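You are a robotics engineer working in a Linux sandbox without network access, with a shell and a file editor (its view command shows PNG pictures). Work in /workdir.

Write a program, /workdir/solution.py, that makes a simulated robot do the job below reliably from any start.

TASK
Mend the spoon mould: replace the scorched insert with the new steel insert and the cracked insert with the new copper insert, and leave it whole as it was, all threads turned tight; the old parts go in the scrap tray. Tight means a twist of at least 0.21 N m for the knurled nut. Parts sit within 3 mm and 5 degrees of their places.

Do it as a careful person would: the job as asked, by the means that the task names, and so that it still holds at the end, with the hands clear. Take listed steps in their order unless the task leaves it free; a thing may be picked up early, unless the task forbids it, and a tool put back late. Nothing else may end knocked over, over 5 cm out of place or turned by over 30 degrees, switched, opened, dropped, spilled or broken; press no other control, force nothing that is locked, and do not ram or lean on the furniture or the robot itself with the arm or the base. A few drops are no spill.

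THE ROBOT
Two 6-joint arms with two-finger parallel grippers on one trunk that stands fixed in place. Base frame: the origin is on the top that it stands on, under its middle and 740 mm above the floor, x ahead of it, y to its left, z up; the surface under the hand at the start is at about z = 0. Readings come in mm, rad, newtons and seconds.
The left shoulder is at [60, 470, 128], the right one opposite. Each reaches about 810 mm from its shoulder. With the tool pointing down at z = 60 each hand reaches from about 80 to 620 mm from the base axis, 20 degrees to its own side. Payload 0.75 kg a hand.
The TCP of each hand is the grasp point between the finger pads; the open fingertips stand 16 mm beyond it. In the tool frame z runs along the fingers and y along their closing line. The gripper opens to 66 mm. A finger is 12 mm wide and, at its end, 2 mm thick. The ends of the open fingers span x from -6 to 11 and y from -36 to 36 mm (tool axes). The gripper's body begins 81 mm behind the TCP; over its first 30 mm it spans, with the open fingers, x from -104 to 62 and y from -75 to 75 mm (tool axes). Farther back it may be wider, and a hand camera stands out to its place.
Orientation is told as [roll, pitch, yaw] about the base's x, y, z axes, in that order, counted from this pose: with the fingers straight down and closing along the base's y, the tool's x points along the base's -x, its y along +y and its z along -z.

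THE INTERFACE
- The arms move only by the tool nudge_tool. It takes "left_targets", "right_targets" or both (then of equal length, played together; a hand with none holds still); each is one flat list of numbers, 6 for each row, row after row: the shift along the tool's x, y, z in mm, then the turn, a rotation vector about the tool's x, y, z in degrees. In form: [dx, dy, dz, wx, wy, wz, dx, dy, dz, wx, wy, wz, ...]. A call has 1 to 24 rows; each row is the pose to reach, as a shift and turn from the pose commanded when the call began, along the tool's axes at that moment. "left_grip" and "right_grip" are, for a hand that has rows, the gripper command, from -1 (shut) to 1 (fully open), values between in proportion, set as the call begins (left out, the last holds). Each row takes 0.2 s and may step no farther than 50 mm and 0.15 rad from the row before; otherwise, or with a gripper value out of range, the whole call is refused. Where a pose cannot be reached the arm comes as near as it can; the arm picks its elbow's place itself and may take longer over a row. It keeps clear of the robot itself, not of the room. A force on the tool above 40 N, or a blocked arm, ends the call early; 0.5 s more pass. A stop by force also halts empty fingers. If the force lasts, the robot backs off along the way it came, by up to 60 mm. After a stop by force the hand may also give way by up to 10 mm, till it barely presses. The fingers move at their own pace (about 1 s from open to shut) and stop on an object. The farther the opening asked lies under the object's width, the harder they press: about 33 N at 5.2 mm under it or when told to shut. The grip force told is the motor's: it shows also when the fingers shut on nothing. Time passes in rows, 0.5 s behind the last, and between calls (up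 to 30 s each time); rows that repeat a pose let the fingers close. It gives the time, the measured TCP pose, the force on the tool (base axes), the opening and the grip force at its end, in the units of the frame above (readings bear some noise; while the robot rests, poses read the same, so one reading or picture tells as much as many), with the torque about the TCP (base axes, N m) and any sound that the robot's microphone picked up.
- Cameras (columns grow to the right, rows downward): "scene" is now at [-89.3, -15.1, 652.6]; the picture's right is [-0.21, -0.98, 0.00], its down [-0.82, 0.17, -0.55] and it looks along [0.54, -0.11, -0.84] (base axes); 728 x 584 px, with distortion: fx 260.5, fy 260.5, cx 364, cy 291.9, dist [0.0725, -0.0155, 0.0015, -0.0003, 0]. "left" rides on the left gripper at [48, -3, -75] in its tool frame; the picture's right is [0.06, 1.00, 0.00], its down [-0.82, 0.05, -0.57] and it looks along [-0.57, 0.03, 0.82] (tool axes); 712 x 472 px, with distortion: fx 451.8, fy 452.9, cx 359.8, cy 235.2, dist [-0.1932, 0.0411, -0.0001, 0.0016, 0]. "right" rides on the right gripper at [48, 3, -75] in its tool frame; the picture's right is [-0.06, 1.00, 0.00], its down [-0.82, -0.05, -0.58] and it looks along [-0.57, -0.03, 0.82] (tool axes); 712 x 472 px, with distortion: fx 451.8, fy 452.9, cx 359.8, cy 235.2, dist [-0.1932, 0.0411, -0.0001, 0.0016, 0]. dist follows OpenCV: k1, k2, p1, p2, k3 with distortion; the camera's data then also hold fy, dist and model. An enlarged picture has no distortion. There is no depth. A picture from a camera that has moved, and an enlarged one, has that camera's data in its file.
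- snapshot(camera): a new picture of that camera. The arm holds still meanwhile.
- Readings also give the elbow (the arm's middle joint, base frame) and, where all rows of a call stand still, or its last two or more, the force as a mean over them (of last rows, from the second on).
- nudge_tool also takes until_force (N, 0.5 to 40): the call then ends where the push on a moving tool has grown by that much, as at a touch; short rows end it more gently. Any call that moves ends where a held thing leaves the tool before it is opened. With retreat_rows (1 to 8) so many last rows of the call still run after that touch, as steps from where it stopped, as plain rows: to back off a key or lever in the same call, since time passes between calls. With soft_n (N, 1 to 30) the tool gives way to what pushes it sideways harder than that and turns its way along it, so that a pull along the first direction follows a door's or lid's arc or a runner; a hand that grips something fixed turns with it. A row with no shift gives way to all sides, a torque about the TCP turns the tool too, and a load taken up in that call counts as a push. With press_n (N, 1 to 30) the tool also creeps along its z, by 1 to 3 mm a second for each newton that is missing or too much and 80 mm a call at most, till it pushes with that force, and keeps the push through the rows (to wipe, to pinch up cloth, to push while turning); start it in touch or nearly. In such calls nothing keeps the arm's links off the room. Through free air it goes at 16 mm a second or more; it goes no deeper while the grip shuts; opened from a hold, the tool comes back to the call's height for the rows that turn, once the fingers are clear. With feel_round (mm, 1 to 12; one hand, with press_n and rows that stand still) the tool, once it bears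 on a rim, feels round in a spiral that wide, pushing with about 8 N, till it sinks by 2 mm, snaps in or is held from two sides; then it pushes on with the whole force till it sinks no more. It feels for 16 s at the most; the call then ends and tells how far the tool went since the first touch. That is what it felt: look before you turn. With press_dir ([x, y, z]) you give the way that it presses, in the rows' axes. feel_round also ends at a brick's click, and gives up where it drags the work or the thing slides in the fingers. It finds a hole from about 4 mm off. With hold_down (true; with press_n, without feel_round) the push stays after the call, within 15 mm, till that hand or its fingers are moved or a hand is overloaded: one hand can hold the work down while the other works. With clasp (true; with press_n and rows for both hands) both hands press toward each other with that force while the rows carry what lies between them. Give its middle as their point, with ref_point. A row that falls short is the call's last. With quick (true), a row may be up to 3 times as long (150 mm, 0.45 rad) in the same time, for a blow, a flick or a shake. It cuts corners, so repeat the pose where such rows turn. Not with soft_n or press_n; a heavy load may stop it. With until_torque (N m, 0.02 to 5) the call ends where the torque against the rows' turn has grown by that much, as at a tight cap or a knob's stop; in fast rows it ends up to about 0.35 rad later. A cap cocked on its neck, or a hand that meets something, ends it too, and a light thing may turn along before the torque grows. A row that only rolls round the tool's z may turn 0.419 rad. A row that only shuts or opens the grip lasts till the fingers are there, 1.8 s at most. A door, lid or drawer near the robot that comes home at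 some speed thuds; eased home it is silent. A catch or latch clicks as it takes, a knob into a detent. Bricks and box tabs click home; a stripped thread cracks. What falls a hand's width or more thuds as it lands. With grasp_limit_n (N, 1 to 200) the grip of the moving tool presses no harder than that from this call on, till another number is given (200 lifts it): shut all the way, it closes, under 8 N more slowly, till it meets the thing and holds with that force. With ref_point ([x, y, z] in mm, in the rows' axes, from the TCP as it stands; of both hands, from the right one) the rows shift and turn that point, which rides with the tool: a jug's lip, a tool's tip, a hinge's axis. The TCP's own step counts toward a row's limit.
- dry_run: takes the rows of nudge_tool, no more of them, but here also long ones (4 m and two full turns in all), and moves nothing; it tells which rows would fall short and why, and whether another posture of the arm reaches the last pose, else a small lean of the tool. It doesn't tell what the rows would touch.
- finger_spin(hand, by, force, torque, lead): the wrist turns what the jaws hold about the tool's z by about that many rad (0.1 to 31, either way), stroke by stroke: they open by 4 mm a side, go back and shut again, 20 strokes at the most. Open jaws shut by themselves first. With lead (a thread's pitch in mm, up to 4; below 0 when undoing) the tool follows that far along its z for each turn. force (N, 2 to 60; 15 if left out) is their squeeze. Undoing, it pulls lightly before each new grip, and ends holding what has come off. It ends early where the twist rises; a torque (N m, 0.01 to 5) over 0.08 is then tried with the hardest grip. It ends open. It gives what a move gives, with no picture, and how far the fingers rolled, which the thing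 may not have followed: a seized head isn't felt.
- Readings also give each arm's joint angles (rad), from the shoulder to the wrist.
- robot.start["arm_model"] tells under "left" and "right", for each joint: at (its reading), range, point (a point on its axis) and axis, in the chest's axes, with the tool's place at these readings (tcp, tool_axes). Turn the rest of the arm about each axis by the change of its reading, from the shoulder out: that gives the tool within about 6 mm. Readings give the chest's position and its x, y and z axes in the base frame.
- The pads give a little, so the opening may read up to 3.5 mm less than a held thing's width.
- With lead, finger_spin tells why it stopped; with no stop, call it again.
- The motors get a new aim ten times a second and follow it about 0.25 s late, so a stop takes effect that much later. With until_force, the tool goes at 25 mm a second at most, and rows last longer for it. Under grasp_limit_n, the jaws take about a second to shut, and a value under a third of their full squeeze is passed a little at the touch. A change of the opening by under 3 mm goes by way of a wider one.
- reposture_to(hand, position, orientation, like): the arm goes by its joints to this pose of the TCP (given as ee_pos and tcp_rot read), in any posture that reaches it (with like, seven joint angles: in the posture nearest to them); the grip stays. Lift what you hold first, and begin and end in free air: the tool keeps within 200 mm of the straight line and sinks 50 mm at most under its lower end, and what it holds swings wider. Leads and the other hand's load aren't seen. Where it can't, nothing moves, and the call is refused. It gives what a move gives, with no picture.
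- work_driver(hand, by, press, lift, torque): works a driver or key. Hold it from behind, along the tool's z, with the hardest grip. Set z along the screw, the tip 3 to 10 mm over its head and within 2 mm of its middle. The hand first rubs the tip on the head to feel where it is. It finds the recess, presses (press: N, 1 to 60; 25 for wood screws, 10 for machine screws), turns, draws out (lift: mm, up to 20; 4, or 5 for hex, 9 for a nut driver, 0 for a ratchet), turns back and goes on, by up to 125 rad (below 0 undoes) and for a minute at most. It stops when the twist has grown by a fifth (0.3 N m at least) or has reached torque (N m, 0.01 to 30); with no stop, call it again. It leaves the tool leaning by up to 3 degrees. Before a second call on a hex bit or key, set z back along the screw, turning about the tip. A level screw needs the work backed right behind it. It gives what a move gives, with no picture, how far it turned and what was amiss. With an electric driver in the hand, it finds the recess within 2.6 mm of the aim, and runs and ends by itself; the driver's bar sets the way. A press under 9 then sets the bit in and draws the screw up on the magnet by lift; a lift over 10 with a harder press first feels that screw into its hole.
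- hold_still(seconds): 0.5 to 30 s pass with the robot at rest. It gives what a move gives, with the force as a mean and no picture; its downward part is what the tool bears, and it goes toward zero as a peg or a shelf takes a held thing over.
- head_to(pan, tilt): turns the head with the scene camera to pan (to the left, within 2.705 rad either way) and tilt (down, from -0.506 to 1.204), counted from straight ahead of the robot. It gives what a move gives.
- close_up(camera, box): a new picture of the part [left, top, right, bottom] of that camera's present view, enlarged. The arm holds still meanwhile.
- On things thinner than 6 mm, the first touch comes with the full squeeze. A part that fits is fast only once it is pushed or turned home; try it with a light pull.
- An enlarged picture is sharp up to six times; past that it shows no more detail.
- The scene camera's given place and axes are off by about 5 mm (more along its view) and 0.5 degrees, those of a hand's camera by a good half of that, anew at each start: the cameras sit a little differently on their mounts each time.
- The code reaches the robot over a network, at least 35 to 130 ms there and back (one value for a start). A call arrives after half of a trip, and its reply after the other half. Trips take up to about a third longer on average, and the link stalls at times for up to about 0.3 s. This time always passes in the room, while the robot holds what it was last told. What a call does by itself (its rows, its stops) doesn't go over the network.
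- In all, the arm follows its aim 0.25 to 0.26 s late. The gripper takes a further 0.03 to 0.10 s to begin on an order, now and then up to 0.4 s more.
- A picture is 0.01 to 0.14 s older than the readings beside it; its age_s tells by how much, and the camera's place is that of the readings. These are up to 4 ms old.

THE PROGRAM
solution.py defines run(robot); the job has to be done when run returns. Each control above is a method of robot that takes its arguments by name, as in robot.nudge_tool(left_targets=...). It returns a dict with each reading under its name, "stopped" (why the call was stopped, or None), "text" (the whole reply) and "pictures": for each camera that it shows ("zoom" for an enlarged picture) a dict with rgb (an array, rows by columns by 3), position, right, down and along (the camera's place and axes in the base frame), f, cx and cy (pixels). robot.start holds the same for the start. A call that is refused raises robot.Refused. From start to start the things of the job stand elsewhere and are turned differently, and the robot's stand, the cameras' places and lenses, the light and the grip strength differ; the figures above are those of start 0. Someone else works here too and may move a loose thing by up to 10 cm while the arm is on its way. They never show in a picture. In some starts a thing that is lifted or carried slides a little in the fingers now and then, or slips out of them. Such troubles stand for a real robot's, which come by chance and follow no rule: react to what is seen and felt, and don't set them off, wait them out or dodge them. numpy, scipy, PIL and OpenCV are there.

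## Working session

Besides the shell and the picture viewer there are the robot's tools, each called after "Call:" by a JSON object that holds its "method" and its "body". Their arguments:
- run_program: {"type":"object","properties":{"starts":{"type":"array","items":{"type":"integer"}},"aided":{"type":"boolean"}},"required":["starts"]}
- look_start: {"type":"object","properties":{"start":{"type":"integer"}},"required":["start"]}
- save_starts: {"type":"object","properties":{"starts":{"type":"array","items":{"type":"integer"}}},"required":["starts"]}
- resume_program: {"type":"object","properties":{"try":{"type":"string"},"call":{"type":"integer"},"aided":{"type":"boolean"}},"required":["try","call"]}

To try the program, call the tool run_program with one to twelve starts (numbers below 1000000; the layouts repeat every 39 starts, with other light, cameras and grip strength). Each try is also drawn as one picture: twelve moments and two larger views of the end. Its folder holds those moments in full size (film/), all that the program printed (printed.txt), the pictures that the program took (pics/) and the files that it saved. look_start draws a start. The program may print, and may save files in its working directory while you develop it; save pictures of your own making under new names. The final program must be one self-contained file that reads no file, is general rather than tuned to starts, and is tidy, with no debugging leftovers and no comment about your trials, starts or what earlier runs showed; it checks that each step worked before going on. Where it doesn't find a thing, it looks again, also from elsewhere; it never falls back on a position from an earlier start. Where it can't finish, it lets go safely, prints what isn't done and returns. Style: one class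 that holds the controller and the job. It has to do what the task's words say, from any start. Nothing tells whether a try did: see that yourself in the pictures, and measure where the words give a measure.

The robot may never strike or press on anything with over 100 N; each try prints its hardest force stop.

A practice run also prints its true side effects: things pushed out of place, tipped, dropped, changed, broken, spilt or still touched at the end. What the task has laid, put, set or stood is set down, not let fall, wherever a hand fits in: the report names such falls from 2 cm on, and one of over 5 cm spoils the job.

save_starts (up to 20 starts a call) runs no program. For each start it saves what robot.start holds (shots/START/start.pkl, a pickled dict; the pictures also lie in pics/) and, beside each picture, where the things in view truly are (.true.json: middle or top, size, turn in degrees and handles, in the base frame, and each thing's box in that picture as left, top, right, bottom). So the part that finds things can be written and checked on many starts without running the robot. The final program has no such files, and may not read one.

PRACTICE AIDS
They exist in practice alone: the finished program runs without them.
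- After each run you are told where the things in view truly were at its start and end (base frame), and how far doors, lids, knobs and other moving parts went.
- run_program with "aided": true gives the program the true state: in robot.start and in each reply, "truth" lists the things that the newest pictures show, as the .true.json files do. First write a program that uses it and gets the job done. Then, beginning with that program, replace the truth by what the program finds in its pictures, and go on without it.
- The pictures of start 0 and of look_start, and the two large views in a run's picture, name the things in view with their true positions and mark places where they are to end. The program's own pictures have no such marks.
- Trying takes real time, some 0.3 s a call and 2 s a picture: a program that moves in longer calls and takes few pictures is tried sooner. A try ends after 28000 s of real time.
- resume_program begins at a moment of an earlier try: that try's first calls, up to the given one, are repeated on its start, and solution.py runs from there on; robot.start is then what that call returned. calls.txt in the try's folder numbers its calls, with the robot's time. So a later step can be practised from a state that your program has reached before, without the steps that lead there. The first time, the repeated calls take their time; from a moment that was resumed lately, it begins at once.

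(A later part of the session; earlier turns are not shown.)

```bash
cd /workdir && sed -n 1048,1410p solution.py
```

```text
class MouldMender:
    """The controller of both arms and the job that they do."""

    def __init__(self, robot):
        self.robot, self.readings = robot, robot.start
        self.left, self.right = self.arms = [make_arm(side, robot.start) for side in ("left", "right")]
        for arm in self.arms:
            arm.aim, arm.angles = self.reading(arm), self.joint_angles(arm)
        self.head, self.head_fix = None, IDENTITY
        self.mould = self.board = None
        self.tray = make_part("scrap tray", TRAY, "red")
        self.nuts = [make_part(f"{side} nut", NUT, "black", shift(x, 0, 61) @ turn("z", outward))
                     for side, x, outward in (("left", -102, 180), ("right", 102, 0))]
        self.plate = make_part("sprue plate", PLATE, "blue", shift(z=45))
        self.frame = make_part("retainer frame", FRAME, "grey", shift(z=29))
        self.scorched = make_part("scorched insert", INSERT, "brown", shift(-43, 0, 22))
        self.cracked = make_part("cracked insert", INSERT, "grey", shift(43, 0, 22))
        self.steel = make_part("steel insert", INSERT, "grey")
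        self.copper = make_part("copper insert", INSERT, "copper")
        self.parts = [*self.nuts, self.plate, self.frame, self.scorched, self.cracked, self.steel,
                      self.copper]
        self.relay, self.chance = [], np.random.default_rng(0)

    # ------------------------------------------------------------ where the hands are

    def reading(self, arm):
        rotation = Rotation.from_euler("xyz", self.readings[arm.side + "_tcp_rot"]).as_matrix()
        return pose(self.readings[arm.side + "_ee_pos"], rotation) @ POINTING_DOWN

    def joint_angles(self, arm):
        """The angles that go with the tool's reading, corrected by what the cameras have shown."""
        told = np.array(self.readings[arm.side + "_joint angles"])[JOINTS]
        return solve(arm, self.reading(arm), told) + arm.bias

    def hand(self, arm):
        return hand_at(arm, self.joint_angles(arm))

    def held_at(self, arm):
        return self.hand(arm) @ arm.in_hand

    def opening(self, arm):
        return self.readings[arm.side + "_width"]

    def push(self, arm):
        """How hard the hand presses down; below zero it pulls up."""
        return self.readings[arm.side + "_wrist_force"][2]

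    def correct(self, arm, hand):
        """Shares the error of the hand's pose out among the joints and the arm's stand."""
        for _ in range(3):
            slopes = np.hstack([forward(arm, self.joint_angles(arm))[1], np.eye(6)[:, :3]])
            error = difference(hand, self.hand(arm))
            step = DOUBT * np.linalg.lstsq(slopes * DOUBT, error, rcond=None)[0]
            arm.bias, arm.angles = arm.bias + step[:6], arm.angles + step[:6]
            arm.offset = arm.offset + step[6:]

    # ------------------------------------------------------------ moving

    def send(self, arm, aims, opening=None, **options):
        """Commands the tool through these poses. Returns why it was stopped, if it was."""
        rows = [inverse(arm.aim) @ aim for aim in aims]
        options[arm.side + "_targets"] = [
            float(value) for row in rows for value in (*row[:3, 3], *np.degrees(rotation_vector(row)))]
        if opening is not None:
            options[arm.side + "_grip"] = float(opening / 33 - 1)
        self.readings = self.robot.nudge_tool(**options)
        arm.aim = aims[-1]
        if self.readings["stopped"]:
            self.start_afresh(arm)
        return self.readings["stopped"]

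    def start_afresh(self, arm):
        """Goes on from where the arm is, after a call that did not end on its last row."""
        arm.aim, arm.angles, arm.anchored = self.reading(arm), self.joint_angles(arm), False

    def anchor(self, arm):
        """Sets the commanded pose outright; all rows count from it, and a stop leaves it in doubt."""
        arm.anchored = True
        orientation = Rotation.from_matrix((arm.aim @ POINTING_DOWN)[:3, :3]).as_euler("xyz")
        self.readings = self.robot.reposture_to(
            hand=arm.side, position=arm.aim[:3, 3].tolist(), orientation=orientation.tolist(),
            like=list(self.readings[arm.side + "_joint angles"]))
        arm.angles = self.joint_angles(arm)

    def drive(self, arm, path, free, opening=None):
        """Takes the arm through joint angles, each command leading by the joint's sag and slack.

        Both are learnt from where the arm comes to rest, but only in free air.
        """
        aims, heading = [], np.zeros(6)
        for angles in path:
            moving = np.abs(angles - arm.angles) > STILL
            heading = np.where(moving, np.sign(angles - arm.angles), heading)
            arm.angles = np.where(moving, angles, arm.angles)
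            aims.append(forward(arm, arm.angles - arm.bias + arm.sag + arm.slack * heading)[0])
        aims = as_rows(arm.aim, aims)
        for first in range(0, len(aims), 24):
            stopped = self.send(arm, aims[first:first + 24], opening)
            require(not stopped, f"the {arm.side} arm was {stopped}")
        if free:
            require(self.push(arm) < 18, f"the {arm.side} hand has met something")
            reached = self.joint_angles(arm)
            short = arm.angles - reached
            if np.abs(short).max() > 0.08:
                self.start_afresh(arm)
                self.anchor(arm)
                raise RuntimeError(f"the {arm.side} arm did not get where it was sent")
            short -= 0.5 * np.clip(short, -2 * SCATTER, 2 * SCATTER)
            slack = np.clip(arm.slack + 0.35 * short * heading, 0.5 * SLACK, 2 * SLACK)
            arm.sag = np.clip(arm.sag + short - (slack - arm.slack) * heading, -MOST_SAG, MOST_SAG)
            arm.slack, arm.angles = slack, reached

    def glide(self, arm, goal, pace=12, free=True):
        self.drive(arm, plan(arm, [goal], pace), free)

    def feel(self, arm, path, lag=5, push=12):
        """Steps through joint angles, up or down. Returns whether it got through.

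        It stops where the hand lags that far behind, or has begun to press down that much harder.
        """
        lightest, sense = np.inf, np.sign(hand_at(arm, path[-1])[2, 3] - self.hand(arm)[2, 3])
        for angles in path:
            self.drive(arm, [angles], free=False)
            behind = sense * (hand_at(arm, angles)[2, 3] - self.hand(arm)[2, 3])
            if behind > lag or self.push(arm) > (min(lightest + push, 20) if behind > 2 else 20):
                return False
            lightest = min(lightest, max(self.push(arm), 0))
        return True

    def lift(self, arm, height):
        """Takes up the held part's weight with the shoulder, then raises it that high.

        A part in its proper grip is levelled on the way. Returns whether it came.
        """
        start, place = self.hand(arm)[2, 3], self.held_at(arm)
        if arm.makeshift:
            goal = shift(z=height - moved(place, arm.held.shape.points)[:, 2].min()) @ self.hand(arm)
        else:
            goal = level(place, height) @ inverse(arm.in_hand)
        while self.hand(arm)[2, 3] < start + 1.5:
            if self.push(arm) < -26 or hand_at(arm, arm.angles)[2, 3] > start + 35:
                return False
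            self.drive(arm, [arm.angles + shoulder_step(arm, arm.angles, 3)], free=False)
        reached = self.joint_angles(arm)
        arm.sag, arm.angles = np.clip(arm.sag + arm.angles - reached, -MOST_SAG, MOST_SAG), reached
        return self.feel(arm, plan(arm, [goal], 6), lag=14) or self.push(arm) > -12

    def relax(self, arm):
        """Takes the command back to where the arm is, so that it no longer pushes."""
        arm.angles = self.joint_angles(arm)
        self.drive(arm, [arm.angles], free=False)

    def settle(self, arm, goal, tolerance=0.55, lever=40):
        """Edges the hand up to a goal in free air, moving as few of the sticky joints as it can.

        The miss is taken just beyond the fingertips; a turn counts as at the end of the lever.
        """
        goal = in_reach(arm, goal) @ shift(z=20)
        weights = np.array([1, 1, 0.3, 35, 35, lever])
        for _ in range(14):
            arm.angles = self.joint_angles(arm)
            place, slopes = forward(arm, arm.angles)
            miss = difference(goal, place @ shift(z=20)) * weights
            if np.linalg.norm(miss) < tolerance:
                break
            slopes[:3] += np.cross(slopes[3:].T, 20 * place[:3, 2]).T
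            self.drive(arm, [arm.angles + best_step(slopes * weights[:, None], miss)] * 2, free=True)

    def travel(self, arm, goal, opening=None):
        """Takes the hand up, over everything on the table and down to a goal."""
        if goal is not arm.rest:
            self.rest(self.left if arm is self.right else self.right)
        arm.resting = False
        if not arm.anchored:
            self.anchor(arm)
        here = self.hand(arm)
        route = [here, goal]
        if np.linalg.norm(difference(goal, here) * [1, 1, 0, 0, 0, 150]) > 25:
            points = np.vstack([hand_outline(66), (0, 0, 27),
                                *([moved(arm.in_hand, arm.held.shape.points)] if arm.held else [])])
            height = CLEAR_HEIGHT - min((points @ end[2, :3]).min() for end in route)
            ends = [shift(z=max(0, height - end[2, 3])) @ end for end in route]
            route[1:1] = [ends[0], off_mast(ends[0]), off_mast(ends[1]), ends[1]]
        goals = [after for before, after in zip(route, route[1:]) if np.abs(after - before).max() > 1e-6]
        self.drive(arm, plan(arm, goals, 30), True, opening)

    def rest(self, *arms):
        """Takes arms out of the way of each other and of the head's camera."""
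        for arm in arms:
            if not arm.resting:
                self.travel(arm, arm.rest)
                arm.resting = True

    # ------------------------------------------------------------ taking pictures

    def calibrate(self, arm):
        """Finds how the hand camera sits on its mount from where it sees the open fingers."""
        fits, spread = [], (2, 2, 4, 0.3, 0.3, 0.3)
        for aside in (0, 40, -40):
            if aside:
                self.travel(arm, arm.rest @ turn("z", aside), 66)
            view = find_edges(make_view(self.robot.snapshot(camera=arm.side)["pictures"][arm.side]))
            view.pose = arm.mount
            fits.append(fit(view, [(FINGERS, IDENTITY)], arm.mount, spread, tries=30000))
            if score_of(fits[-1]) > 0.9:
                break
        motion, score = max(fits, key=score_of)
        require(score > 0.78, f"the {arm.side} camera does not see its fingers")
        arm.mount, arm.calibrated = inverse(motion) @ arm.mount, True

    def glance(self, arm):
        view = make_view(self.robot.snapshot(camera=arm.side)["pictures"][arm.side])
        view.pose = self.hand(arm) @ arm.mount
        mask_fingers(view, arm.mount, self.opening(arm))
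        return find_edges(view)

    def scan(self, centre, reach):
        """An enlarged picture, from the head, of what lies within reach of a point."""
        centre = moved(inverse(self.head_fix @ self.head.pose), centre)
        middle = project(self.head, centre)
        half = np.array([1, 0.8]) * reach * self.head.focal / centre[2]
        middle = np.clip(middle, half, [self.head.width, self.head.height] - half)
        box = [int(round(value)) for value in (*(middle - half), *(middle + half))]
        view = make_view(self.robot.close_up(camera="scene", box=box)["pictures"]["zoom"])
        view.pose = self.head_fix @ view.pose
        return find_edges(view)

    # ------------------------------------------------------------ seeing where things are

    def pieces(self, but=None):
        """The shapes of the mould as far as it is put together."""
        return [(BOLSTER, self.mould), *((part.shape, part.place) for part in self.parts
                                         if part.seated and part is not but)]

    def loose(self, but=None):
        held = [arm.held for arm in self.arms]
        return [part for part in self.parts if not part.seated and part.place is not None
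                and not any(part is other for other in (but, *held))]

    def things(self, but):
        """The shapes of the mould and of each thing that is known to lie about."""
        return [self.pieces(but), *([(part.shape, part.place)] for part in (self.tray, *self.loose(but))
                                    if part is not but and part.place is not None and not part.lost)]

    def screens(self, part):
        return sum(self.things(part), [])

    def held_pieces(self, arm):
        return [(arm.held.shape, self.held_at(arm))] if arm.held else []

    def place_mould(self, place):
        for part in self.parts:
            if part.seated:
                in_mould = part.seat if self.mould is None else inverse(self.mould) @ part.place
                part.place = place @ in_mould
        self.mould = place

    def place_part(self, part, place):
        part.place, part.lost = place, False
        if part.seat is not None:
            x, y, z = (inverse(self.mould @ part.seat) @ place)[:3, 3]
            part.seated = np.hypot(x, y) < 5 and z < part.entry and tilt_of(place) < 15

    def scan_mould(self):
        return self.scan(moved(self.mould, (0, 0, 50)), 175)

    def match_mould(self, view, pivot, spread, screens=(), tries=2000):
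        """Moves the view's camera to where the mould is seen from. Returns how well it fits."""
        motion, score = fit(view, self.pieces(), pivot, spread, screens, tries)
        view.pose = inverse(motion) @ view.pose
        return score

    def sight(self, arm):
        """Corrects the hand's pose from how its camera sees the mould. Returns the view.

        Shiny parts show faint edges, so a poorer fit will do where it bears out the hand's pose.
        """
        view, hand = self.glance(arm), self.hand(arm)
        if arm.held:
            require(self.check_grip(arm, view), f"the {arm.held.name} is not seen in the hand")
            if arm.held.long:
                return self.sight_from_head(arm)
        spread, tries = ((2, 2, 2, 1, 1, 1), 2000) if arm.sighted else ((6, 6, 6, 3, 3, 3), 20000)
        score = self.match_mould(view, pose(hand[:3, 3]), spread, self.held_pieces(arm), tries)
        seen = view.pose @ inverse(arm.mount)
        slight = np.linalg.norm(difference(seen, hand) * [1, 1, 1, 100, 100, 100]) < 4
        arm.sighted = score > (0.38 if slight else 0.5)
        require(arm.sighted, "the mould is not where it was")
        self.correct(arm, seen)
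        return view

    def sight_from_head(self, arm):
        """The same for a hand whose camera sees little but the long part that it holds."""
        view, hand = self.scan_mould(), self.hand(arm)
        held, gripper = self.held_pieces(arm), [(GRIPPER, hand)]
        score = self.match_mould(view, self.mould, (0.7, 0.7, 0.2, 0.05, 0.05, 0.15), held + gripper)
        require(score > 0.45, "the mould is not where it was")
        motion, score = fit(view, held, held[0][1], (2, 2, 1, 0.1, 0.2, 0.7), gripper)
        require(score > 0.45, f"the {arm.held.name} is not seen over the mould")
        self.correct(arm, motion @ hand)
        return view

    def holds(self, arm):
        return arm.width - 5 < self.opening(arm) < arm.width + 4

    def check_grip(self, arm, view):
        """Finds how the held part lies in the fingers. Returns whether it is seen there."""
        part, hand = arm.held, self.hand(arm)
        require(self.holds(arm), f"the {part.name} has slipped out")
        place, score = refine(view, part.shape, self.held_at(arm), hand,
                              [(1, 0.7, 1, 0.7, 1.5, 0.7), (4, 1, 4, 1, 8, 1)])
        if score > 0.4:
            arm.in_hand = inverse(hand) @ place
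        return score > 0.4

    def observe(self, arm, part, near):
        """Measures a part's pose with the hand's camera, against the mould if it sits in it."""
        if part.seated:
            view, spreads = self.sight(arm), [(1, 1, 0.5, 0.5, 0.5, 0.5), (2, 2, 6, 4, 4, 2)]
            if part.shape is NUT:
                spreads[0] = (0.4, 0.4, 4, 0.3, 0.3, 0)
        elif near:
            view, spreads = self.glance(arm), [(1.5, 1.5, 1.5, 2, 2, 1)]
        else:
            view, spreads = self.glance(arm), [(7, 7, 4, 3, 3, 3), (10, 10, 12, 8, 8, 4)]
        place, score = refine(view, part.shape, part.place, part.place @ middle_of(part), spreads,
                              self.screens(part) + self.held_pieces(arm), 2000 if near else 8000)
        if score < 0.44:
            part.lost, part.seated, part.misses = True, False, 0
            raise RuntimeError(f"the {part.name} is not where it was")
        part.place = place

    # ------------------------------------------------------------ searching

    def survey(self):
        """Finds the mould, the board, the tray and the new inserts, and sights both hands."""
        for arm in self.arms:
            self.rest(arm)
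            if not arm.calibrated:
                self.calibrate(arm)
        self.readings = self.robot.head_to(pan=-0.1, tilt=1.0)
        self.head = make_view(self.robot.snapshot(camera="scene")["pictures"]["scene"])
        self.find_mould()
        view = self.scan(*TABLE_VIEWS[0])
        boards = [refine(view, BOARD, guess, guess, [(3, 3, 1, 0.3, 0.3, 1)], self.pieces())
                  for guess in sweep(view, BOARD, BOARD_TOP, 0, "green", 3)]
        require(boards, "the board is not found")
        self.board = level(max(boards, key=score_of)[0], 0)
        for part in (self.tray, self.steel, self.copper):
            self.locate(part)
        for part in self.parts:
            part.arm = self.right
        for nut in self.nuts:
            nut.arm = min(self.arms, key=lambda arm: distance_from(arm, nut.place))
            roll = wrist_roll(nut.arm, self.mould @ nut.seat @ nut.grip)[1]
            nut.seat = nut.seat @ turn("z", np.degrees(np.clip(roll, -2.6, 2.6) - roll))
            nut.place = self.mould @ nut.seat
        for arm, nut in zip(self.arms, self.nuts):
            self.travel(arm, self.mould @ shift(*nut.seat[:3, 3] * [1.3, 0, 2.3])
                        @ turn("z", yaw_of(nut.seat)) @ FROM_ABOVE)
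            self.sight(arm)

    def views(self, near=None):
```

```bash
cd /workdir && sed -n 1600,2066p solution.py
```

```text
        for arm in self.arms:
            if arm.held:
                self.park(arm)
        self.clear(blocks_of(self.plate, self.plate.spot) + blocks_of(self.frame, self.frame.spot))

    # ------------------------------------------------------------ handling parts

    def proper_grasp(self, part):
        """The arm and the grip to take an upright part with from above, its own arm if there is room."""
        if part.seated:
            return part.arm, part.grip
        spins = np.arange(0, 360, 30 if part.shape is NUT else 180)
        hands = np.array([part.place @ turn("z", spin) @ part.grip for spin in spins])
        margin = 3 * part.misses
        free = way_in(hands, part.width, self.solids(part)) > 0.5 + margin
        options = []
        for arm in self.arms:
            room = hand_room(arm, hands, part, self.obstacles(part, False)).clip(max=AMPLE_ROOM) - margin
            direct = (arm is part.arm) & ((spins == 0) | (part.shape is NUT)) & (room > 0)
            worth = room + 100 * direct - 0.5 * np.abs(wrist_roll(arm, hands)[1])
            options += [(worth[index], arm, spins[index]) for index in np.flatnonzero(free | (room > 0))
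                        if can_reach(arm, hands[index])]
        if not options or tilt_of(part.place) > 15:
            return None
        _, arm, spin = max(options, key=lambda option: option[0])
        if part.shape is NUT:
            part.place, spin = part.place @ turn("z", spin), 0
        return arm, turn("z", spin) @ part.grip

    def makeshift_grasp(self, part):
        """The arm, grip and width that best serve to get a tumbled or cramped part out and upright."""
        options = []
        for width, grips in pinches(part):
            grips = grips[(part.place @ grips)[:, 2, 2] < -0.5]
            grips = grips[hand_air(grips, width, solids_of(part.shape, IDENTITY)) > 0.5]
            room = way_in(part.place @ grips, width, self.solids(part) + leaflet_obstacles(self.board))
            grips, room = grips[room > 1 + part.misses], room[room > 1 + part.misses]
            costs = (righting(part, grips, width)[1] + 0.3 * np.abs((grips @ shift(z=12))[:, 0, 3])
                     + 20 * np.arccos(-(part.place @ grips)[:, 2, 2].clip(-1, 1))
                     + 4 * np.maximum(5 - room, 0) + self.chance.normal(0, 2, len(grips)))
            options += [(cost, grip, width) for cost, grip in zip(costs, grips)]
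        for _, grip, width in sorted(options, key=lambda option: option[0]):
            for arm in sorted(self.arms, key=lambda arm: distance_from(arm, part.place)):
                if can_reach(arm, part.place @ grip) and can_reach(arm, part.place @ grip @ LOOKOUT):
                    return arm, grip, width
        return None

    def approach(self, arm, part, grip, opening):
        """Brings the open fingers round a part, looking at it from far and from near."""
        if part.seated and part.shape is NUT:
            part.place = level(self.mould @ part.seat, part.place[2, 3])
        self.travel(arm, part.place @ grip @ LOOKOUT, opening)
        self.observe(arm, part, near=False)
        self.glide(arm, part.place @ grip @ shift(z=-27))
        self.observe(arm, part, near=True)
        self.settle(arm, part.place @ grip @ shift(z=-22), 1.5)
        self.glide(arm, part.place @ grip, pace=6)
        self.settle(arm, part.place @ grip, 0.8)

    def grasp(self, arm, part, width, opening=0):
        arm.width = width
        self.send(arm, [arm.aim], opening)
        if arm.makeshift and not part.seated:
            arm.width = max(width, self.opening(arm))
        require(self.holds(arm), f"the fingers did not close on the {part.name}")
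        arm.angles = self.joint_angles(arm)

    def entry_height(self, part):
        return (self.mould @ part.seat)[2, 3] + part.entry

    def raise_held(self, arm, height):
        """Lifts the held part that high, or lets go of it if it is stuck."""
        part = arm.held
        if not self.lift(arm, height):
            require(self.holds(arm), f"the {part.name} has slipped out")
            self.release(arm)
            raise RuntimeError(f"the {part.name} is stuck")

    def take(self, part, arm, grip, width=None):
        """Grasps a part and lifts it clear of where it lies; with a width, in a makeshift grip.

        After a miss, the part is sought anew and only grips with more room to spare are tried.
        """
        arm.makeshift, width = width is not None, width or part.width
        part.misses += 1
        self.approach(arm, part, grip, opening_for(width))
        if part.seated and part.shape is NUT:
            self.unscrew(arm, part)
        else:
            self.grasp(arm, part, width)
        part.misses = 0
        arm.held, arm.in_hand, arm.empty_sag = part, inverse(self.hand(arm)) @ part.place, arm.sag
        arm.in_hand[1, 3] = inverse(grip)[1, 3]
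        underside = moved(part.place, footprint(part))[:, 2].max()
        self.raise_held(arm, 18 + (self.entry_height(part) if part.seated else underside))
        part.seated = False
        require(self.holds(arm), f"the {part.name} has slipped out")
        return arm

    def drag(self, part):
        """Puts the shut fingertips on a part too cramped to grasp, and pulls it into the open."""
        solids, pulls = self.solids(part), np.array([shift(*pull) for pull in circle(35, sides=16)])
        gaps = clearance(pulls @ part.place, footprint(part) + [0, 0, 14], solids)
        pull = pulls[np.argmax(gaps), :3, 3]
        over = shift(z=14) @ pose((part.place @ middle_of(part))[:3, 3] + [0, 0, part.size[2]])
        hands = np.array([over @ turn("z", yaw) @ FROM_ABOVE for yaw in range(0, 360, 30)])
        rooms = [hand_room(arm, hands, part, solids) - 0.02 * distance_from(arm, hands)
                 for arm in self.arms]
        side, index = peak_of(np.array(rooms))
        arm, grip = self.arms[side], inverse(part.place) @ hands[index]
        part.misses += 1
        require(can_reach(arm, hands[index]) and distance_to(part.place, out_of_bounds(self.board)) > 0,
                f"the {part.name} is out of reach")
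        self.travel(arm, hands[index] @ LOOKOUT, 66)
        self.observe(arm, part, near=False)
        self.drive(arm, plan(arm, [part.place @ grip @ shift(z=-15)], 6), True, opening=0)
        self.settle(arm, part.place @ grip @ shift(z=-15), 1.5)
        self.feel(arm, plan(arm, [part.place @ grip @ shift(z=30)], 3), push=8)
        part.lost, part.misses = True, 0
        self.send(arm, [shift(*pull * share) @ arm.aim for share in np.linspace(0, 1, 12)], press_n=8)
        self.start_afresh(arm)
        self.glide(arm, shift(z=50) @ self.hand(arm), free=False)

    def move_neighbour(self, part):
        """Takes away a loose part that cramps this one. Returns whether there was one to take."""
        points = moved(part.place, part.shape.points)
        for other in self.loose(part):
            if not other.lost and gap(points, outline_of(other)).min() < 15:
                grasp = self.proper_grasp(other) or self.makeshift_grasp(other)
                if grasp:
                    part.lost = True
                    self.park(self.take(other, *grasp))
                    return True
        return False

    def pick(self, part):
        """Picks a part up, after setting it upright if need be, and returns the arm that holds it."""
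        for count in range(7):
            for arm in self.arms:
                if arm.held is part and not arm.makeshift:
                    return arm
                if arm.held:
                    self.park(arm)
            require(count < 6, f"the {part.name} can't be set upright")
            if part.lost:
                self.locate(part)
            if not part.seated:
                part.place = at_rest(part, self.solids(part))
            grasp = self.proper_grasp(part) or self.makeshift_grasp(part)
            if grasp:
                self.take(part, *grasp)
            elif count % 3 != 1 or not self.move_neighbour(part):
                self.drag(part)

    def fetch(self, part):
        """Gets a part into its own arm the right way round, by way of the table if it must."""
        for _ in range(3):
            hands_free = not any(arm.held for arm in self.arms)
            if hands_free and distance_from(part.arm, part.place) > part.reach:
                self.reserve_relay(part)
                self.clear(self.relay, part)
            arm = self.pick(part)
            seen = self.check_grip(arm, self.glance(arm))
            askew = difference(arm.in_hand @ part.grip, IDENTITY)
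            if seen and arm is part.arm and np.linalg.norm(askew[3:]) < 0.2:
                return arm
            self.park(arm, in_passing=True)
        raise RuntimeError(f"the {part.name} can't be taken the right way round")

    def release(self, arm):
        part = arm.held
        self.relax(arm)
        self.place_part(part, self.held_at(arm))
        self.send(arm, [arm.aim], opening=opening_for(arm.width))
        arm.held, arm.sag = None, arm.empty_sag
        arm.angles = self.joint_angles(arm)
        self.glide(arm, self.hand(arm) @ shift(z=-40), pace=8)

    def set_down(self, arm, spot):
        """Puts the held part down on a spot and makes sure that it lies there."""
        part = arm.held
        self.travel(arm, shift(z=25) @ spot @ inverse(arm.in_hand))
        self.check_grip(arm, self.glance(arm))
        self.glide(arm, shift(z=10) @ spot @ inverse(arm.in_hand))
        self.feel(arm, plan(arm, [shift(z=-14) @ spot @ inverse(arm.in_hand)], 3), push=8)
        require(self.held_at(arm)[2, 3] < spot[2, 3] + 8, f"the {part.name} met something on its spot")
        self.release(arm)
        if tilt_of(spot) > 10:
            part.lost = True
            self.locate(part)
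        else:
            self.observe(arm, part, near=False)

    def parking_terms(self, arm, in_passing):
        """Stances, further holds, obstacles and least room for parking the held part, best first.

        A part that is to be taken again at once may lie on reserved ground.
        """
        part = arm.held
        own, present = [(part.arm, part.grip)], self.obstacles(part, reserved=False)
        if not arm.makeshift:
            planned = self.obstacles(part) + self.relay
            levels = [(present, 3)] if in_passing else [(planned, 14), (planned, 3), (present, 3)]
            return [(IDENTITY, holds, blocks, least) for blocks, least in levels for holds in (own, [])]
        grips = [inverse(arm.in_hand)]
        stances = [righting(part, grips, arm.width, lean)[0][0] for lean in (85, 46, 22)]
        return [(stance, holds, present, least)
                for stance in stances for holds, least in ((own, 14), ([], 3))]

    def parking_pose(self, arm, in_passing):
        part = arm.held
        near = shift(x=-100) @ self.held_at(arm) if part.spot is None else part.spot
        for stance, holds, blocks, least in self.parking_terms(arm, in_passing):
            holds = [(arm, stance @ inverse(arm.in_hand)), *holds]
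            spot, room = self.best_spot(part, holds, blocks, near)
            if room > least:
                return spot @ stance
        raise RuntimeError(f"there is no room for the {part.name}")

    def park(self, arm, in_passing=False):
        """Puts the held part on a free spot, as upright as it can and within reach of its own arm."""
        part = arm.held
        if arm.makeshift:
            self.check_grip(arm, self.glance(arm))
        self.set_down(arm, self.parking_pose(arm, in_passing))
        part.spot = None

    def height_over_seat(self, part, place):
        """The highest that the middle of either end of a part is over its seat."""
        ends = np.outer([-1, 1], [part.size[0] / 2, 0, 0])
        return moved(inverse(self.mould @ part.seat) @ place, ends)[:, 2].max()

    def lower(self, arm, path):
        """Lowers the held part by feel. Returns how high it then is over its seat."""
        self.feel(arm, path)
        require(self.check_grip(arm, self.glance(arm)), f"the {arm.held.name} is not seen in the hand")
        return self.height_over_seat(arm.held, self.held_at(arm))

    def enter(self, arm, part, aside):
        """Lines the held part up over its seat and slips it in. Returns whether it went in.

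        A long part is taken a little farther, to make sure that neither end hangs on a stud.
        """
        mouth = self.mould @ part.seat @ shift(*aside, part.entry)
        lever = max(10, part.size[0] / 2)
        self.glide(arm, poised(arm, mouth @ inverse(arm.in_hand), 10))
        self.settle(arm, poised(arm, mouth @ inverse(arm.in_hand), 7), 1.0, lever)
        self.sight(arm)
        self.settle(arm, poised(arm, mouth @ inverse(arm.in_hand), 6), 0.55, lever)
        step = shoulder_step(arm, arm.angles, -3)
        height = self.lower(arm, [arm.angles + count * step for count in range(2, 6)])
        if height > part.entry - 3 or not part.long:
            return height < part.entry - 3
        deeper = level(self.held_at(arm), self.held_at(arm)[2, 3] - 6)
        return self.lower(arm, plan(arm, [deeper @ inverse(arm.in_hand)], 3.5)) < height - 3

    def seat(self, part):
        """Puts a part into its seat in the mould; a nut comes to rest where the thread begins."""
        if part.long:
            self.find_mould()
        arm = self.fetch(part)
        seat = self.mould @ part.seat
        home = THREAD_LENGTH if part.shape is NUT else 0
        aback = shift(x=-12 * (part.shape is NUT))
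        self.travel(arm, seat @ shift(z=part.entry + 22) @ inverse(arm.in_hand) @ aback)
        self.sight(arm)
        for count in range(12):
            aside = 0.5 * max(count - 2, 0) ** 0.5 * np.array([np.cos(2.4 * count), np.sin(2.4 * count)])
            if self.enter(arm, part, aside):
                height = self.lower(arm, plan(arm, [seat @ shift(z=home - 9) @ inverse(arm.in_hand)], 4))
                if height < min(home + 7, (home + part.entry) / 2):
                    break
            self.relax(arm)
            self.raise_held(arm, self.entry_height(part) + 10)
        else:
            raise RuntimeError(f"the {part.name} does not go into its seat")
        self.release(arm)
        part.seated, part.place = True, seat @ shift(z=home)
        require(self.check_seat(arm, part, home) < 2.7, f"the {part.name} does not sit right")

    def check_seat(self, arm, part, height=0):
        """Backs the hand away from a part. Returns how far it is from being so high over its seat."""
        self.travel(arm, part.place @ part.grip @ LOOKOUT)
        self.observe(arm, part, near=False)
        miss = difference(self.mould @ part.seat @ shift(z=height), part.place)
        return np.abs(miss * [1, 1, 1, 54, 54, 54]).max()

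    # ------------------------------------------------------------ the nuts

    def roll(self, arm, end, rise=0, **options):
        """Turns the wrist alone until it is at the end, counted clockwise from its middle."""
        sense = -np.sign(arm.axes[5, 2])
        start, before = arm.angles[5] * sense, arm.aim
        count = int(abs(end - start) / 0.41) + 1
        aims = [before @ shift(z=-rise * share) @ turn("z", np.degrees((end - start) * share))
                for share in np.arange(1, count + 1) / count]
        stopped = self.send(arm, aims + aims[-1:], **options)
        arm.angles = self.joint_angles(arm)
        if stopped:
            arm.aim = before @ turn("z", np.degrees(arm.angles[5] * sense - start))
        return stopped

    def regrip(self, arm, nut, end, squeeze=4):
        """Lets go of the nut, winds the wrist back to the end and takes hold again."""
        self.send(arm, [arm.aim], opening=nut.width + 11)
        require(not self.roll(arm, end), "the wrist was stopped")
        place = nut.place @ turn("z", yaw_of(self.hand(arm)) - yaw_of(nut.place))
        self.settle(arm, place @ nut.grip, 1.0, 5)
        self.grasp(arm, nut, nut.width, nut.width - squeeze)

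    def stroke(self, arm, nut, sense, **options):
        """Turns a nut by nearly a turn, clockwise for sense 1. Returns why it stopped, if it did."""
        seat = self.mould @ nut.seat
        self.regrip(arm, nut, -sense * ROLL_LIMIT)
        stopped = self.roll(arm, sense * ROLL_LIMIT, -sense * STROKE, **options)
        height = self.height_over_seat(nut, nut.place) - sense * STROKE
        nut.place = seat @ shift(z=np.clip(height, 0, THREAD_LENGTH))
        return stopped

    def screw(self, arm, nut, strokes):
        """Turns a nut down by at most so many strokes. Returns whether it met resistance."""
        return any(self.stroke(arm, nut, 1, until_torque=0.12) for _ in range(strokes))

    def unscrew(self, arm, nut):
        """Turns a nut off its thread, and ends holding it."""
        left = THREAD_LENGTH + 1 - self.height_over_seat(nut, nut.place)
        for _ in range(max(1, int(np.ceil(left / STROKE)))):
            require(not self.stroke(arm, nut, -1), f"the {nut.name} does not turn")
        nut.place = nut.place @ turn("z", yaw_of(self.hand(arm)) - yaw_of(nut.place))

    def leave_nut(self, arm, nut):
        """Lets go of a nut on its thread. Returns how far it is seen to be from the plate."""
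        self.relax(arm)
        self.send(arm, [arm.aim], opening=nut.opening)
        arm.angles = self.joint_angles(arm)
        self.glide(arm, self.hand(arm) @ shift(z=-30), pace=8)
        return self.check_seat(arm, nut)

    def run_down(self, nut):
        """Turns a nut down its thread until it is close over the plate."""
        arm = nut.arm
        if not nut.seated:
            self.seat(nut)
        self.approach(arm, nut, nut.grip, nut.opening)
        height = min(self.height_over_seat(nut, nut.place), THREAD_LENGTH)
        bound = self.screw(arm, nut, int(height / STROKE))
        gone_down = self.leave_nut(arm, nut) < 4.5
        if bound and not gone_down:
            self.seat(nut)
        require(gone_down, f"the {nut.name} has not gone down its thread")

    def tighten(self, nut, twist=TIGHT):
        """Turns a nut until it bears, then on in small steps until the wrist reads that twist."""
        arm = nut.arm
        self.approach(arm, nut, nut.grip, nut.opening)
        self.screw(arm, nut, 3)
        self.regrip(arm, nut, -2, squeeze=nut.width)
        peak = 0
        for _ in range(70):
            require(not self.send(arm, [arm.aim @ turn("z", 3)]), "the wrist was stopped")
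            torque = self.readings[arm.side + "_ft_torque"][2]
            peak = max(peak, torque)
            if peak >= twist or peak > max(0.7 * twist, torque + 0.2):
                break
        require(self.leave_nut(arm, nut) < 3.2, f"the {nut.name} does not bear on the plate")
        require(peak > 0.7 * twist, f"the {nut.name} is not tight")

    # ------------------------------------------------------------ the job

    def take_off(self, part):
        if part.seated and part.long:
            self.review()
        self.park(self.pick(part))

    def scrap(self, part):
        """Lays an old insert into its half of the tray."""
        arm = self.pick(part)
        if arm is not part.arm:
            arm = self.fetch(part)
        half, grip = shift(0, 32 if part is self.scorched else -32, TRAY_FLOOR), inverse(arm.in_hand)
        spot = min((half, half @ turn("z", 180)),
                   key=lambda spot: abs(wrist_roll(arm, self.tray.place @ spot @ grip)[1]))
        self.travel(arm, shift(z=100) @ self.tray.place @ spot @ grip)
        self.observe(arm, self.tray, near=False)
        self.set_down(arm, level(self.tray.place, BOARD_TOP) @ spot)

    def inspect(self):
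        """Takes the hands clear and looks the finished work over."""
        self.find_mould()
        self.review()
        for part in (self.scorched, self.cracked):
            if part.lost or gap(moved(part.place, footprint(part)), outline_of(self.tray)).max() > 0:
                self.scrap(part)
        self.rest(*self.arms)

    def steps(self):
        left, right = self.nuts
        return [("finding the things", self.survey), ("making room", self.make_room),
                *((f"taking off the {part.name}", self.take_off, part)
                  for part in (left, right, self.plate, self.frame)),
                ("telling the inserts apart", self.identify_inserts),
                ("scrapping the scorched insert", self.scrap, self.scorched),
                ("fitting the steel insert", self.seat, self.steel),
                ("scrapping the cracked insert", self.scrap, self.cracked),
                *((f"fitting the {part.name}", self.seat, part)
                  for part in (self.copper, self.frame, self.plate, left, right)),
                *((f"running the {nut.name} down", self.run_down, nut) for nut in (left, right)),
                ("turning the right nut snug", self.tighten, right, SNUG),
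                *((f"tightening the {nut.name}", self.tighten, nut) for nut in (left, right)),
                ("the last check", self.inspect)]

    def get_clear(self, arm):
        """Takes a hand up from where a step broke off; it keeps what it still holds."""
        self.relax(arm)
        part = arm.held
        if part and self.holds(arm):
            self.raise_held(arm, max(self.held_at(arm)[2, 3] + 5, CLEAR_HEIGHT - 10))
            part.seated = False
            return
        if part:
            part.place, part.seated, part.lost = self.held_at(arm), False, True
            arm.held, arm.sag = None, arm.empty_sag
        self.send(arm, [arm.aim], opening=np.clip(self.opening(arm) + 12, 43, 66))
        rise = max(CLEAR_HEIGHT + 25 - self.hand(arm)[2, 3], 5)
        self.glide(arm, shift(z=rise) @ self.hand(arm), pace=8, free=False)

    def recover(self):
        """Gets the hands clear and finds everything anew."""
        for arm in self.arms:
            if not arm.resting:
                self.get_clear(arm)
        if self.tray.place is not None:
            self.find_mould()
            self.review()

    def give_up(self):
        """Puts down what the hands hold and takes them away."""
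        for arm in self.arms:
            if not arm.resting:
                self.get_clear(arm)
            if arm.held:
                self.park(arm)
        self.rest(*self.arms)

    def attempt(self, name, step, *arguments):
        """Does a step, over again if something goes wrong. Returns whether it was done."""
        for count in range(ATTEMPTS):
            try:
                if count:
                    self.recover()
                step(*arguments)
                return True
            except (RuntimeError, ValueError, self.robot.Refused) as trouble:
                print(f"While {name}: {trouble}.")
        return False

    def mend(self):
        steps = self.steps()
        while steps and self.attempt(*steps[0]):
            del steps[0]
        if steps:
            self.attempt("letting go", self.give_up)
        print("Not done: " + ", ".join(step[0] for step in steps) if steps else "The mould is mended.")


def run(robot):
    MouldMender(robot).mend()
```

```bash
cd /workdir && ls runs | tail -30; echo; sed -n 1,80p runs/035_start30/printed.txt | cut -c1-220
```

```text
032_start124
032_start125
032_start126
032_start129
032_start134
033_start117
033_start118
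033_start121
033_start122
033_start124
033_start126
033_start127
033_start128
033_start130
033_start131
033_start132
033_start133
034_start20
034_start21
034_start22
034_start23
034_start24
034_start25
034_start26
034_start27
034_start28
034_start29
034_start30
034_start31
035_start30

While fitting the steel insert: the steel insert does not sit right.
The mould is mended.
calls 602 clock 696.3 real 1071
```

```bash
cd /workdir && cat dev/build.py; cat dev/sub.py; sed -n 745,770p solution.py; sed -n 104,122p solution.py; ls -t dev | head -12
```

```text
"""build.py final | dev [last] [exp] | resume RUN STEP [last] [exp]"""
import sys,glob,base64,zlib,os
src=''.join(open(f).read() for f in sorted(glob.glob('/workdir/src/[a-z]_*.py')))
a=sys.argv[1:]
if a[0]!='final':
    first,state,base=0,'',0
    if a[0]=='resume':
        first=int(a[2]); f=glob.glob(f'/workdir/runs/{a[1]}/ck_{first:02d}_*.pkl')[0]
        state=base64.b64encode(zlib.compress(open(f,'rb').read())).decode(); base=int(f[:-4].split('_')[-1]); print('try',a[1],'call',base); a=a[2:]
    src+=open('/workdir/dev/suffix.py').read()+f'FIRST,LAST,BASE,STATE={first},{int(a[1]) if len(a)>1 else 99},{base},{state!r}\n'
    if len(a)>2: src+=open(a[2]).read()
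compile(src,'solution.py','exec'); open('/workdir/solution.py','w').write(src)
def sub(f,a,b,n=1):
    s=open(f).read(); assert s.count(a)>=1,(f,a); assert n==0 or s.count(a)==n,(f,a,s.count(a)); open(f,'w').write(s.replace(a,b))
A,B,C,D,E=['/workdir/src/'+x for x in('a_vision.py','b_arm.py','c_parts.py','d_control.py','e_job.py')]
S='/workdir/dev/suffix.py'
LOOKOUT = shift(17, 0, -60)
INSERT_SIDES = np.array([(0, -4, 1), (0, 4, 1), (-4, 0, 1), (4, 0, 1)]) / 17 ** 0.5
ATTEMPTS = 10


def opening_for(width):
    return min(66, width + 14)


def make_part(name, shape, colour, seat=None):
    """A loose thing; one with a seat, given in the mould's frame, starts out in it.

    Its entry is the height over the seat at which it first meets the mould.
    """
    size, width, grip, entry = next(values for kind, *values in (
        (NUT, (30, 30, 17), 29, (0, 0, 19), 18.6), (INSERT, (72, 42, 23), 34, (-3, 0, 27), 7),
        (PLATE, (240, 56, 16), 56, (-3, 0, 19.5), 34.6), (FRAME, (240, 56, 16), 56, (-3, 0, 19.5), 50.6),
        (TRAY, (130, 170, 30), 0, (0, 0, 0), 0)) if kind is shape)
    return SimpleNamespace(
        name=name, shape=shape, colour=colour, size=np.array(size, float), width=width, entry=entry,
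        long=size[0] > 100, reach=535 if size[0] > 100 else 570, opening=opening_for(width),
        grip=shift(*grip) @ FROM_ABOVE, seat=seat, seated=seat is not None, lost=False, place=None,
        spot=None, arm=None, misses=0)


def footprint(part):


def bolster_model():
    lines = prism(rectangle(250, 90), 0, 21) + prism(rectangle(180, 63), 21, 29)
    for side in (-1, 1):
        lines += polyline(rectangle(73.6, 44, 43 * side), 29)
        lines += polyline(circle(4, 102 * side, 12), 21) + polyline(circle(3, 102 * side, 12), 79.5)
    return model(lines, boxes=[(250, 90, 0, 21, 0, 0), (180, 63, 21, 29, 0, 0)],
                 posts=[(4, 21, 78.5, -102), (4, 21, 78.5, 102)])


def insert_model():
    """The spoon's bowl lies toward +x."""
    angles = np.radians(np.linspace(-147.4, 147.4, 30))
    cavity = [*zip(5.3 + 20.5 * np.cos(angles), 13 * np.sin(angles)), (-26, 4.5), (-26, -4.5)]
    lines = prism(rectangle(72, 42), 0, 7) + prism(rectangle(64, 34), 7, 23) + polyline(cavity, 23)
    return model(lines, boxes=[(72, 42, 0, 7, 0, 0), (64, 34, 7, 23, 0, 0)])


final_034.py
m.png
t44.py
t43.py
lint.py
src_034
t42.py
p13.py
p12.py
t41.py
m1.png
t40.py
```

```bash
cd /workdir && cat dev/t44.py; python dev/t44.py 2>&1 | head -70 | cut -c1-200; ls runs/035_start30 | head -30; cat dev/suffix.py
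```

```text
exec(open('/workdir/dev/lib.py').read())
run='034_start30'
ims=[label(cv2.imread(f'/workdir/runs/{run}/pics/{n}_right.png'),n) for n in (315,318,330,339,343,349,359,368,748)]
sheet(ims,3,.8)
calls.txt
ck_00_0.pkl
ck_01_25.pkl
ck_02_25.pkl
ck_03_86.pkl
ck_04_148.pkl
ck_05_186.pkl
ck_06_228.pkl
ck_07_231.pkl
ck_08_261.pkl
film
film.png
log.pkl
log.txt
pics
printed.txt
solution.py


# ======================================================== dev only
import pickle, time, io, base64, traceback, zlib
np.set_printoptions(suppress=True, precision=1, linewidth=200, sign=' ')
SHAPES=dict(BOLSTER=BOLSTER,INSERT=INSERT,FRAME=FRAME,PLATE=PLATE,NUT=NUT,TRAY=TRAY,FINGERS=FINGERS,BOARD=BOARD,GRIPPER=GRIPPER)
def sname(o):
    for k,v in SHAPES.items():
        if o is v: return k
class P(pickle.Pickler):
    def persistent_id(s,o): return sname(o)
class U(pickle.Unpickler):
    def persistent_load(s,k): return SHAPES[k]
class Spy:
    def __init__(s, robot): s.robot=robot; s.start=robot.start; s.Refused=robot.Refused; s.n=0; s.pics=0; s.log=[]; s.truth=[]; s.seen={}
    def __getattr__(s, name):
        f=getattr(s.robot,name)
        def g(**k):
            if time.time()-T0>4300: raise KeyError('out of real time')
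            r=f(**k); s.n+=1; s.pics+=len(r.get('pictures') or ())
            if r.get('pictures') and r.get('truth'):
                s.truth=r['truth']; held=[a.held.name for a in D.arms if a.held]
                for t in s.truth:
                    if 'centre' in t and t['name']!='knurled nut':
                        o=s.seen.get(t['name']); s.seen[t['name']]=(t,t['name'] in held)
                        if o and not o[1] and t['name'] not in held and np.linalg.norm(np.subtract(o[0]['centre'],t['centre']))>8: LOG('MOVED',t['name'],o[0]['centre'],o[0].get('yaw'),'->',t['centre'],t.get('yaw'),'tilt',t.get('tilt'))
            s.log.append((name,k,{a:b for a,b in r.items() if a not in('pictures',)}))
            if r.get('stopped'): LOG('STOPPED',r['stopped'])
            snd=[l for l in r['text'].split('\n') if 'sound' in l.lower() or 'heard' in l.lower()]
            if snd: LOG('SOUND',snd)
            return r
        return g
LAST_TROUBLE=[]; _print=print
def print(*a,**k):
    _print(*a,**k)
    if 'file' not in k: LAST_TROUBLE.append(a[0]); LOG('PRINT',*a)
FITS=[]; D=None; T0=time.time()
def LOG(*a):
    with open('log.txt','a') as f: print('%4d %5.0f p%d'%(D.robot.n,D.readings['clock'],D.robot.pics),*a,file=f)
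_fit=fit
def fit(view,pieces,pivot,spread,screens=(),tries=2000):
    m,s=_fit(view,pieces,pivot,spread,screens,tries)
    FITS.append(dict(pic=getattr(view,'index',-1),pose=view.pose,pieces=[(sname(a),b) for a,b in pieces],screens=[(sname(a),b) for a,b in screens],motion=m,score=s,pivot=pivot,spread=spread,tries=tries,opening=getattr(view,'opening',None),mount=getattr(view,'mount',None)))
    return m,s
def six(A): return '%s %s'%(A[:3,3],np.degrees(Rotation.from_matrix(A[:3,:3]).as_euler('xyz')))
class Dev(MouldMender):
    tm=None
    def true_of(s,part):
        T=s.robot.truth
        for t in T:
            if t['name']=='mould bolster': s.tm=shift(*t['centre'][:2],6)@turn('z',t['yaw'])
        if s.tm is None or s.mould is None: return ''
        c=[t for t in T if t['name']==('knurled nut' if part.shape is NUT else part.name)]
        if not c: return ''
        here=(inverse(s.mould)@(part.place if not any(a.held is part for a in s.arms) else [s.hand(a)@a.in_hand for a in s.arms if a.held is part][0]))[:3,3]
        ps=[(moved(inverse(s.tm),[*t['centre'][:2],t['foot_top_z'][0]]),t) for t in c]
        p,t=min(ps,key=lambda q:np.linalg.norm(q[0]-here))
        return 'TRUE %s yaw %d tilt %s'%(p,(t['yaw']-yaw_of(s.tm)+180)%360-180,t.get('tilt'))
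    def rel(s,place): return six(inverse(s.mould)@place)
    def glance(s,arm):
        v=super().glance(arm); v.index=s.robot.pics; v.opening=s.opening(arm); v.mount=arm.mount; return v
    def scan(s,c,r):
        v=super().scan(c,r); v.index=s.robot.pics; return v
    def sight(s,arm):
        before=s.hand(arm); n=len(FITS)
        try: return super().sight(arm)
        finally:
            d=difference(s.hand(arm),before)
            LOG(' sight',arm.side,['%.2f'%f['score'] for f in FITS[n:]],'fix',d[:3],np.degrees(d[3:]),*(('held',s.rel(s.hand(arm)@arm.in_hand),s.true_of(arm.held)) if arm.held else ()))
    def check_grip(s,arm,view):
        n=len(FITS); part=arm.held
        try: return super().check_grip(arm,view)
        finally: LOG(' grip',['%.2f'%f['score'] for f in FITS[n:]],six(arm.in_hand@part.grip),'w',s.opening(arm),'at',s.rel(s.hand(arm)@arm.in_hand),s.true_of(part))
    def observe(s,arm,part,near):
        try: return super().observe(arm,part,near)
        finally: LOG(' observe',part.name,'%.2f'%FITS[-1]['score'],s.rel(part.place),s.true_of(part))
    def search(s,part):
        r=None; n=s.robot.pics; t=time.process_time()
        try: r=super().search(part); return r
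        finally: LOG(' SEARCH',part.name,r,'pics',s.robot.pics-n,'cpu %.0f'%(time.process_time()-t),*((s.rel(part.place),'t%.0f'%tilt_of(part.place),s.true_of(part)) if part.place is not None else ()))
    def take(s,part,arm,grip,width=None):
        LOG(' TAKE',part.name,arm.side,'makeshift %s lean %.0f air %.1f'%(width,tilt_of(part.place@grip@FROM_ABOVE),way_in((part.place@grip)[None],width,s.solids(part))[0]) if width else 'proper','tilt %.0f'%tilt_of(part.place),six(grip))
        return super().take(part,arm,grip,width)
    def drag(s,part):
        LOG(' DRAG',part.name,s.rel(part.place),s.true_of(part)); return super().drag(part)
    def set_down(s,arm,spot):
        LOG(' PUT',arm.held.name,arm.side,spot[:3,3],'tilt %.0f lean %.0f'%(tilt_of(spot),tilt_of(spot@inverse(arm.in_hand)@FROM_ABOVE)))
        return super().set_down(arm,spot)
    def feel(s,arm,path,*a,**k):
        n=s.robot.n; z=s.hand(arm)[2,3]; z0=s.reading(arm)[2,3]; r=super().feel(arm,path,*a,**k)
        LOG(' feel',r,'plan',np.array([hand_at(arm,a)[2,3]-z for a in path[:s.robot.n-n]]),'got',np.array([c[2][arm.side+'_ee_pos'][2]-z0 for c in s.robot.log[n:]]),'F',np.array([c[2][arm.side+'_wrist_force'][2] for c in s.robot.log[n:]]).round().astype(int))
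        return r
    def settle(s,arm,goal,tolerance=0.55,lever=40):
        n=s.robot.n; d0=difference(goal,s.hand(arm)); super().settle(arm,goal,tolerance,lever); d=difference(goal,s.hand(arm))
        LOG(' settle',s.robot.n-n,d0[:3],'->',d[:3],np.degrees(d[3:]),'sag',arm.sag*1000)
    def travel(s,arm,goal,opening=None):
        super().travel(arm,goal,opening); LOG(' travel',arm.side,goal[:3,3],'miss',difference(goal,s.hand(arm))[:3])
    def roll(s,arm,end,*a,**k):
        r=super().roll(arm,end,*a,**k); LOG(' roll',end,'q %.3f'%arm.angles[5],'w',s.opening(arm),s.readings[arm.side+'_grasp_force'],'z %.1f'%s.hand(arm)[2,3],'T',s.readings[arm.side+'_ft_torque'][2],r or ''); return r
    drops=0; drop_next=False
    def drive(s,arm,path,free,opening=None):
        if arm.held and len(path)>9 and free and (s.drop_next or DROP and s.drops<4 and RNG.random()<DROP):
            part=arm.held
            blocks=[obstacle(s.mould,(125,45),0),outline_of(s.tray),*map(outline_of,s.loose())]
            places=[hand_at(arm,a)@arm.in_hand for a in path]
            over=[k for k,p in enumerate(places[:-1]) if k and min(gap(moved(p,footprint(part)),b).min() for b in blocks)<3]
            k=RNG.choice(over) if over else RNG.integers(1,len(path)-1); s.drops+=1; s.drop_next=False
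            super().drive(arm,path[:k+1],False); LOG('DROP',part.name,s.rel(s.held_at(arm)),'over',len(over),'of',len(path))
            try: s.send(arm,[arm.aim],min(66,s.opening(arm)+9)); s.send(arm,[arm.aim@shift(z=-30)]); s.send(arm,[arm.aim],0)
            finally: raise RuntimeError('dropped on purpose')
        return super().drive(arm,path,free,opening)
    def checkpoint(s,k):
        last=max([i+1 for i,c in enumerate(s.robot.log) if c[0]=='nudge_tool'],default=0)
        open('ck_%02d_%d.pkl'%(k,last+BASE),'wb').write(s.save())
    def recognise(s,view,part,guess):
        r=super().recognise(view,part,guess)
        if r[1]>.5 and r[2]>0 and view.index!=getattr(s,'_v',0) or not part.lost: s._v=view.index; LOG('  recognise',part.name,view.index,'%.2f %.0f'%r[1:],s.rel(r[0]))
        return r
    def find_mould(s):
        n=len(FITS); m=s.mould
        try: return super().find_mould()
        finally: LOG(' find_mould',['%.2f'%f['score'] for f in FITS[n:]][:8],*(() if m is None else (six(inverse(m)@s.mould),)))
    def save(s):
        st={k:v for k,v in s.__dict__.items() if k not in('robot','readings')}
        if st['head'] is not None: st['head']=SimpleNamespace(**{k:v for k,v in vars(st['head']).items() if k not in('rgb','masked')})
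        b=io.BytesIO(); P(b).dump(st); return b.getvalue()
    def steps(s): return super().steps()[FIRST:LAST]
    def recover(s):
        LOG('RECOVER',repr(LAST_TROUBLE[-1:])); super().recover()
    def tighten(s,nut,*a):
        n=s.robot.n
        try: super().tighten(nut,*a)
        finally: LOG(' twist',[c[2][nut.arm.side+'_ft_torque'][2] for c in s.robot.log[n:] if c[0]=='nudge_tool' and len(c[1].get(nut.arm.side+'_targets',()))==6 and abs(c[1][nut.arm.side+'_targets'][5]-3)<1e-3])
    def lift(s,arm,rise):
        n=s.robot.n; a=s.hand(arm); r=super().lift(arm,rise); LOG(' lift',r,s.robot.n-n,rise,difference(s.hand(arm),a)[:3],'sag',arm.sag*1000); return r
    def attempt(s,name,step,*args):
        k=([n[0] for n in MouldMender.steps(s)]+[name]).index(name)
        s.checkpoint(k)
        LOG('=====',k,name,'real %.0f'%(time.time()-T0))
        return super().attempt(name,step,*args)
def run(robot):
    global D,RNG
    RNG=np.random.default_rng(int(robot.start['pictures']['scene']['rgb'].sum()) if robot.start.get('pictures') else 1)
    D=Dev.__new__(Dev); D.robot=Spy(robot); D.readings=robot.start
    if STATE: D.__dict__.update(U(io.BytesIO(zlib.decompress(base64.b64decode(STATE)))).load())
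    else: D.__init__(D.robot)
    for p in (D.tray,*D.parts): p.reach=535 if p.long else 570; p.misses=getattr(p,'misses',0)
    if not hasattr(D,'chance'):
        D.chance=np.random.default_rng(0)
        for a in D.arms: a.width,a.makeshift=(a.held.width if a.held else 0),False
        for b in D.relay: b.bottom=-np.inf
    try: (EXPERIMENT or Dev.mend)(D)
    except Exception as e:
        LOG(traceback.format_exc()); print('FAILED',repr(e)[:150])
    finally:
        print('calls',D.robot.n,'clock',D.readings['clock'],'real %.0f'%(time.time()-T0))
        pickle.dump(dict(log=D.robot.log,fits=FITS),open('log.pkl','wb'))
EXPERIMENT=None; DROP=0
```

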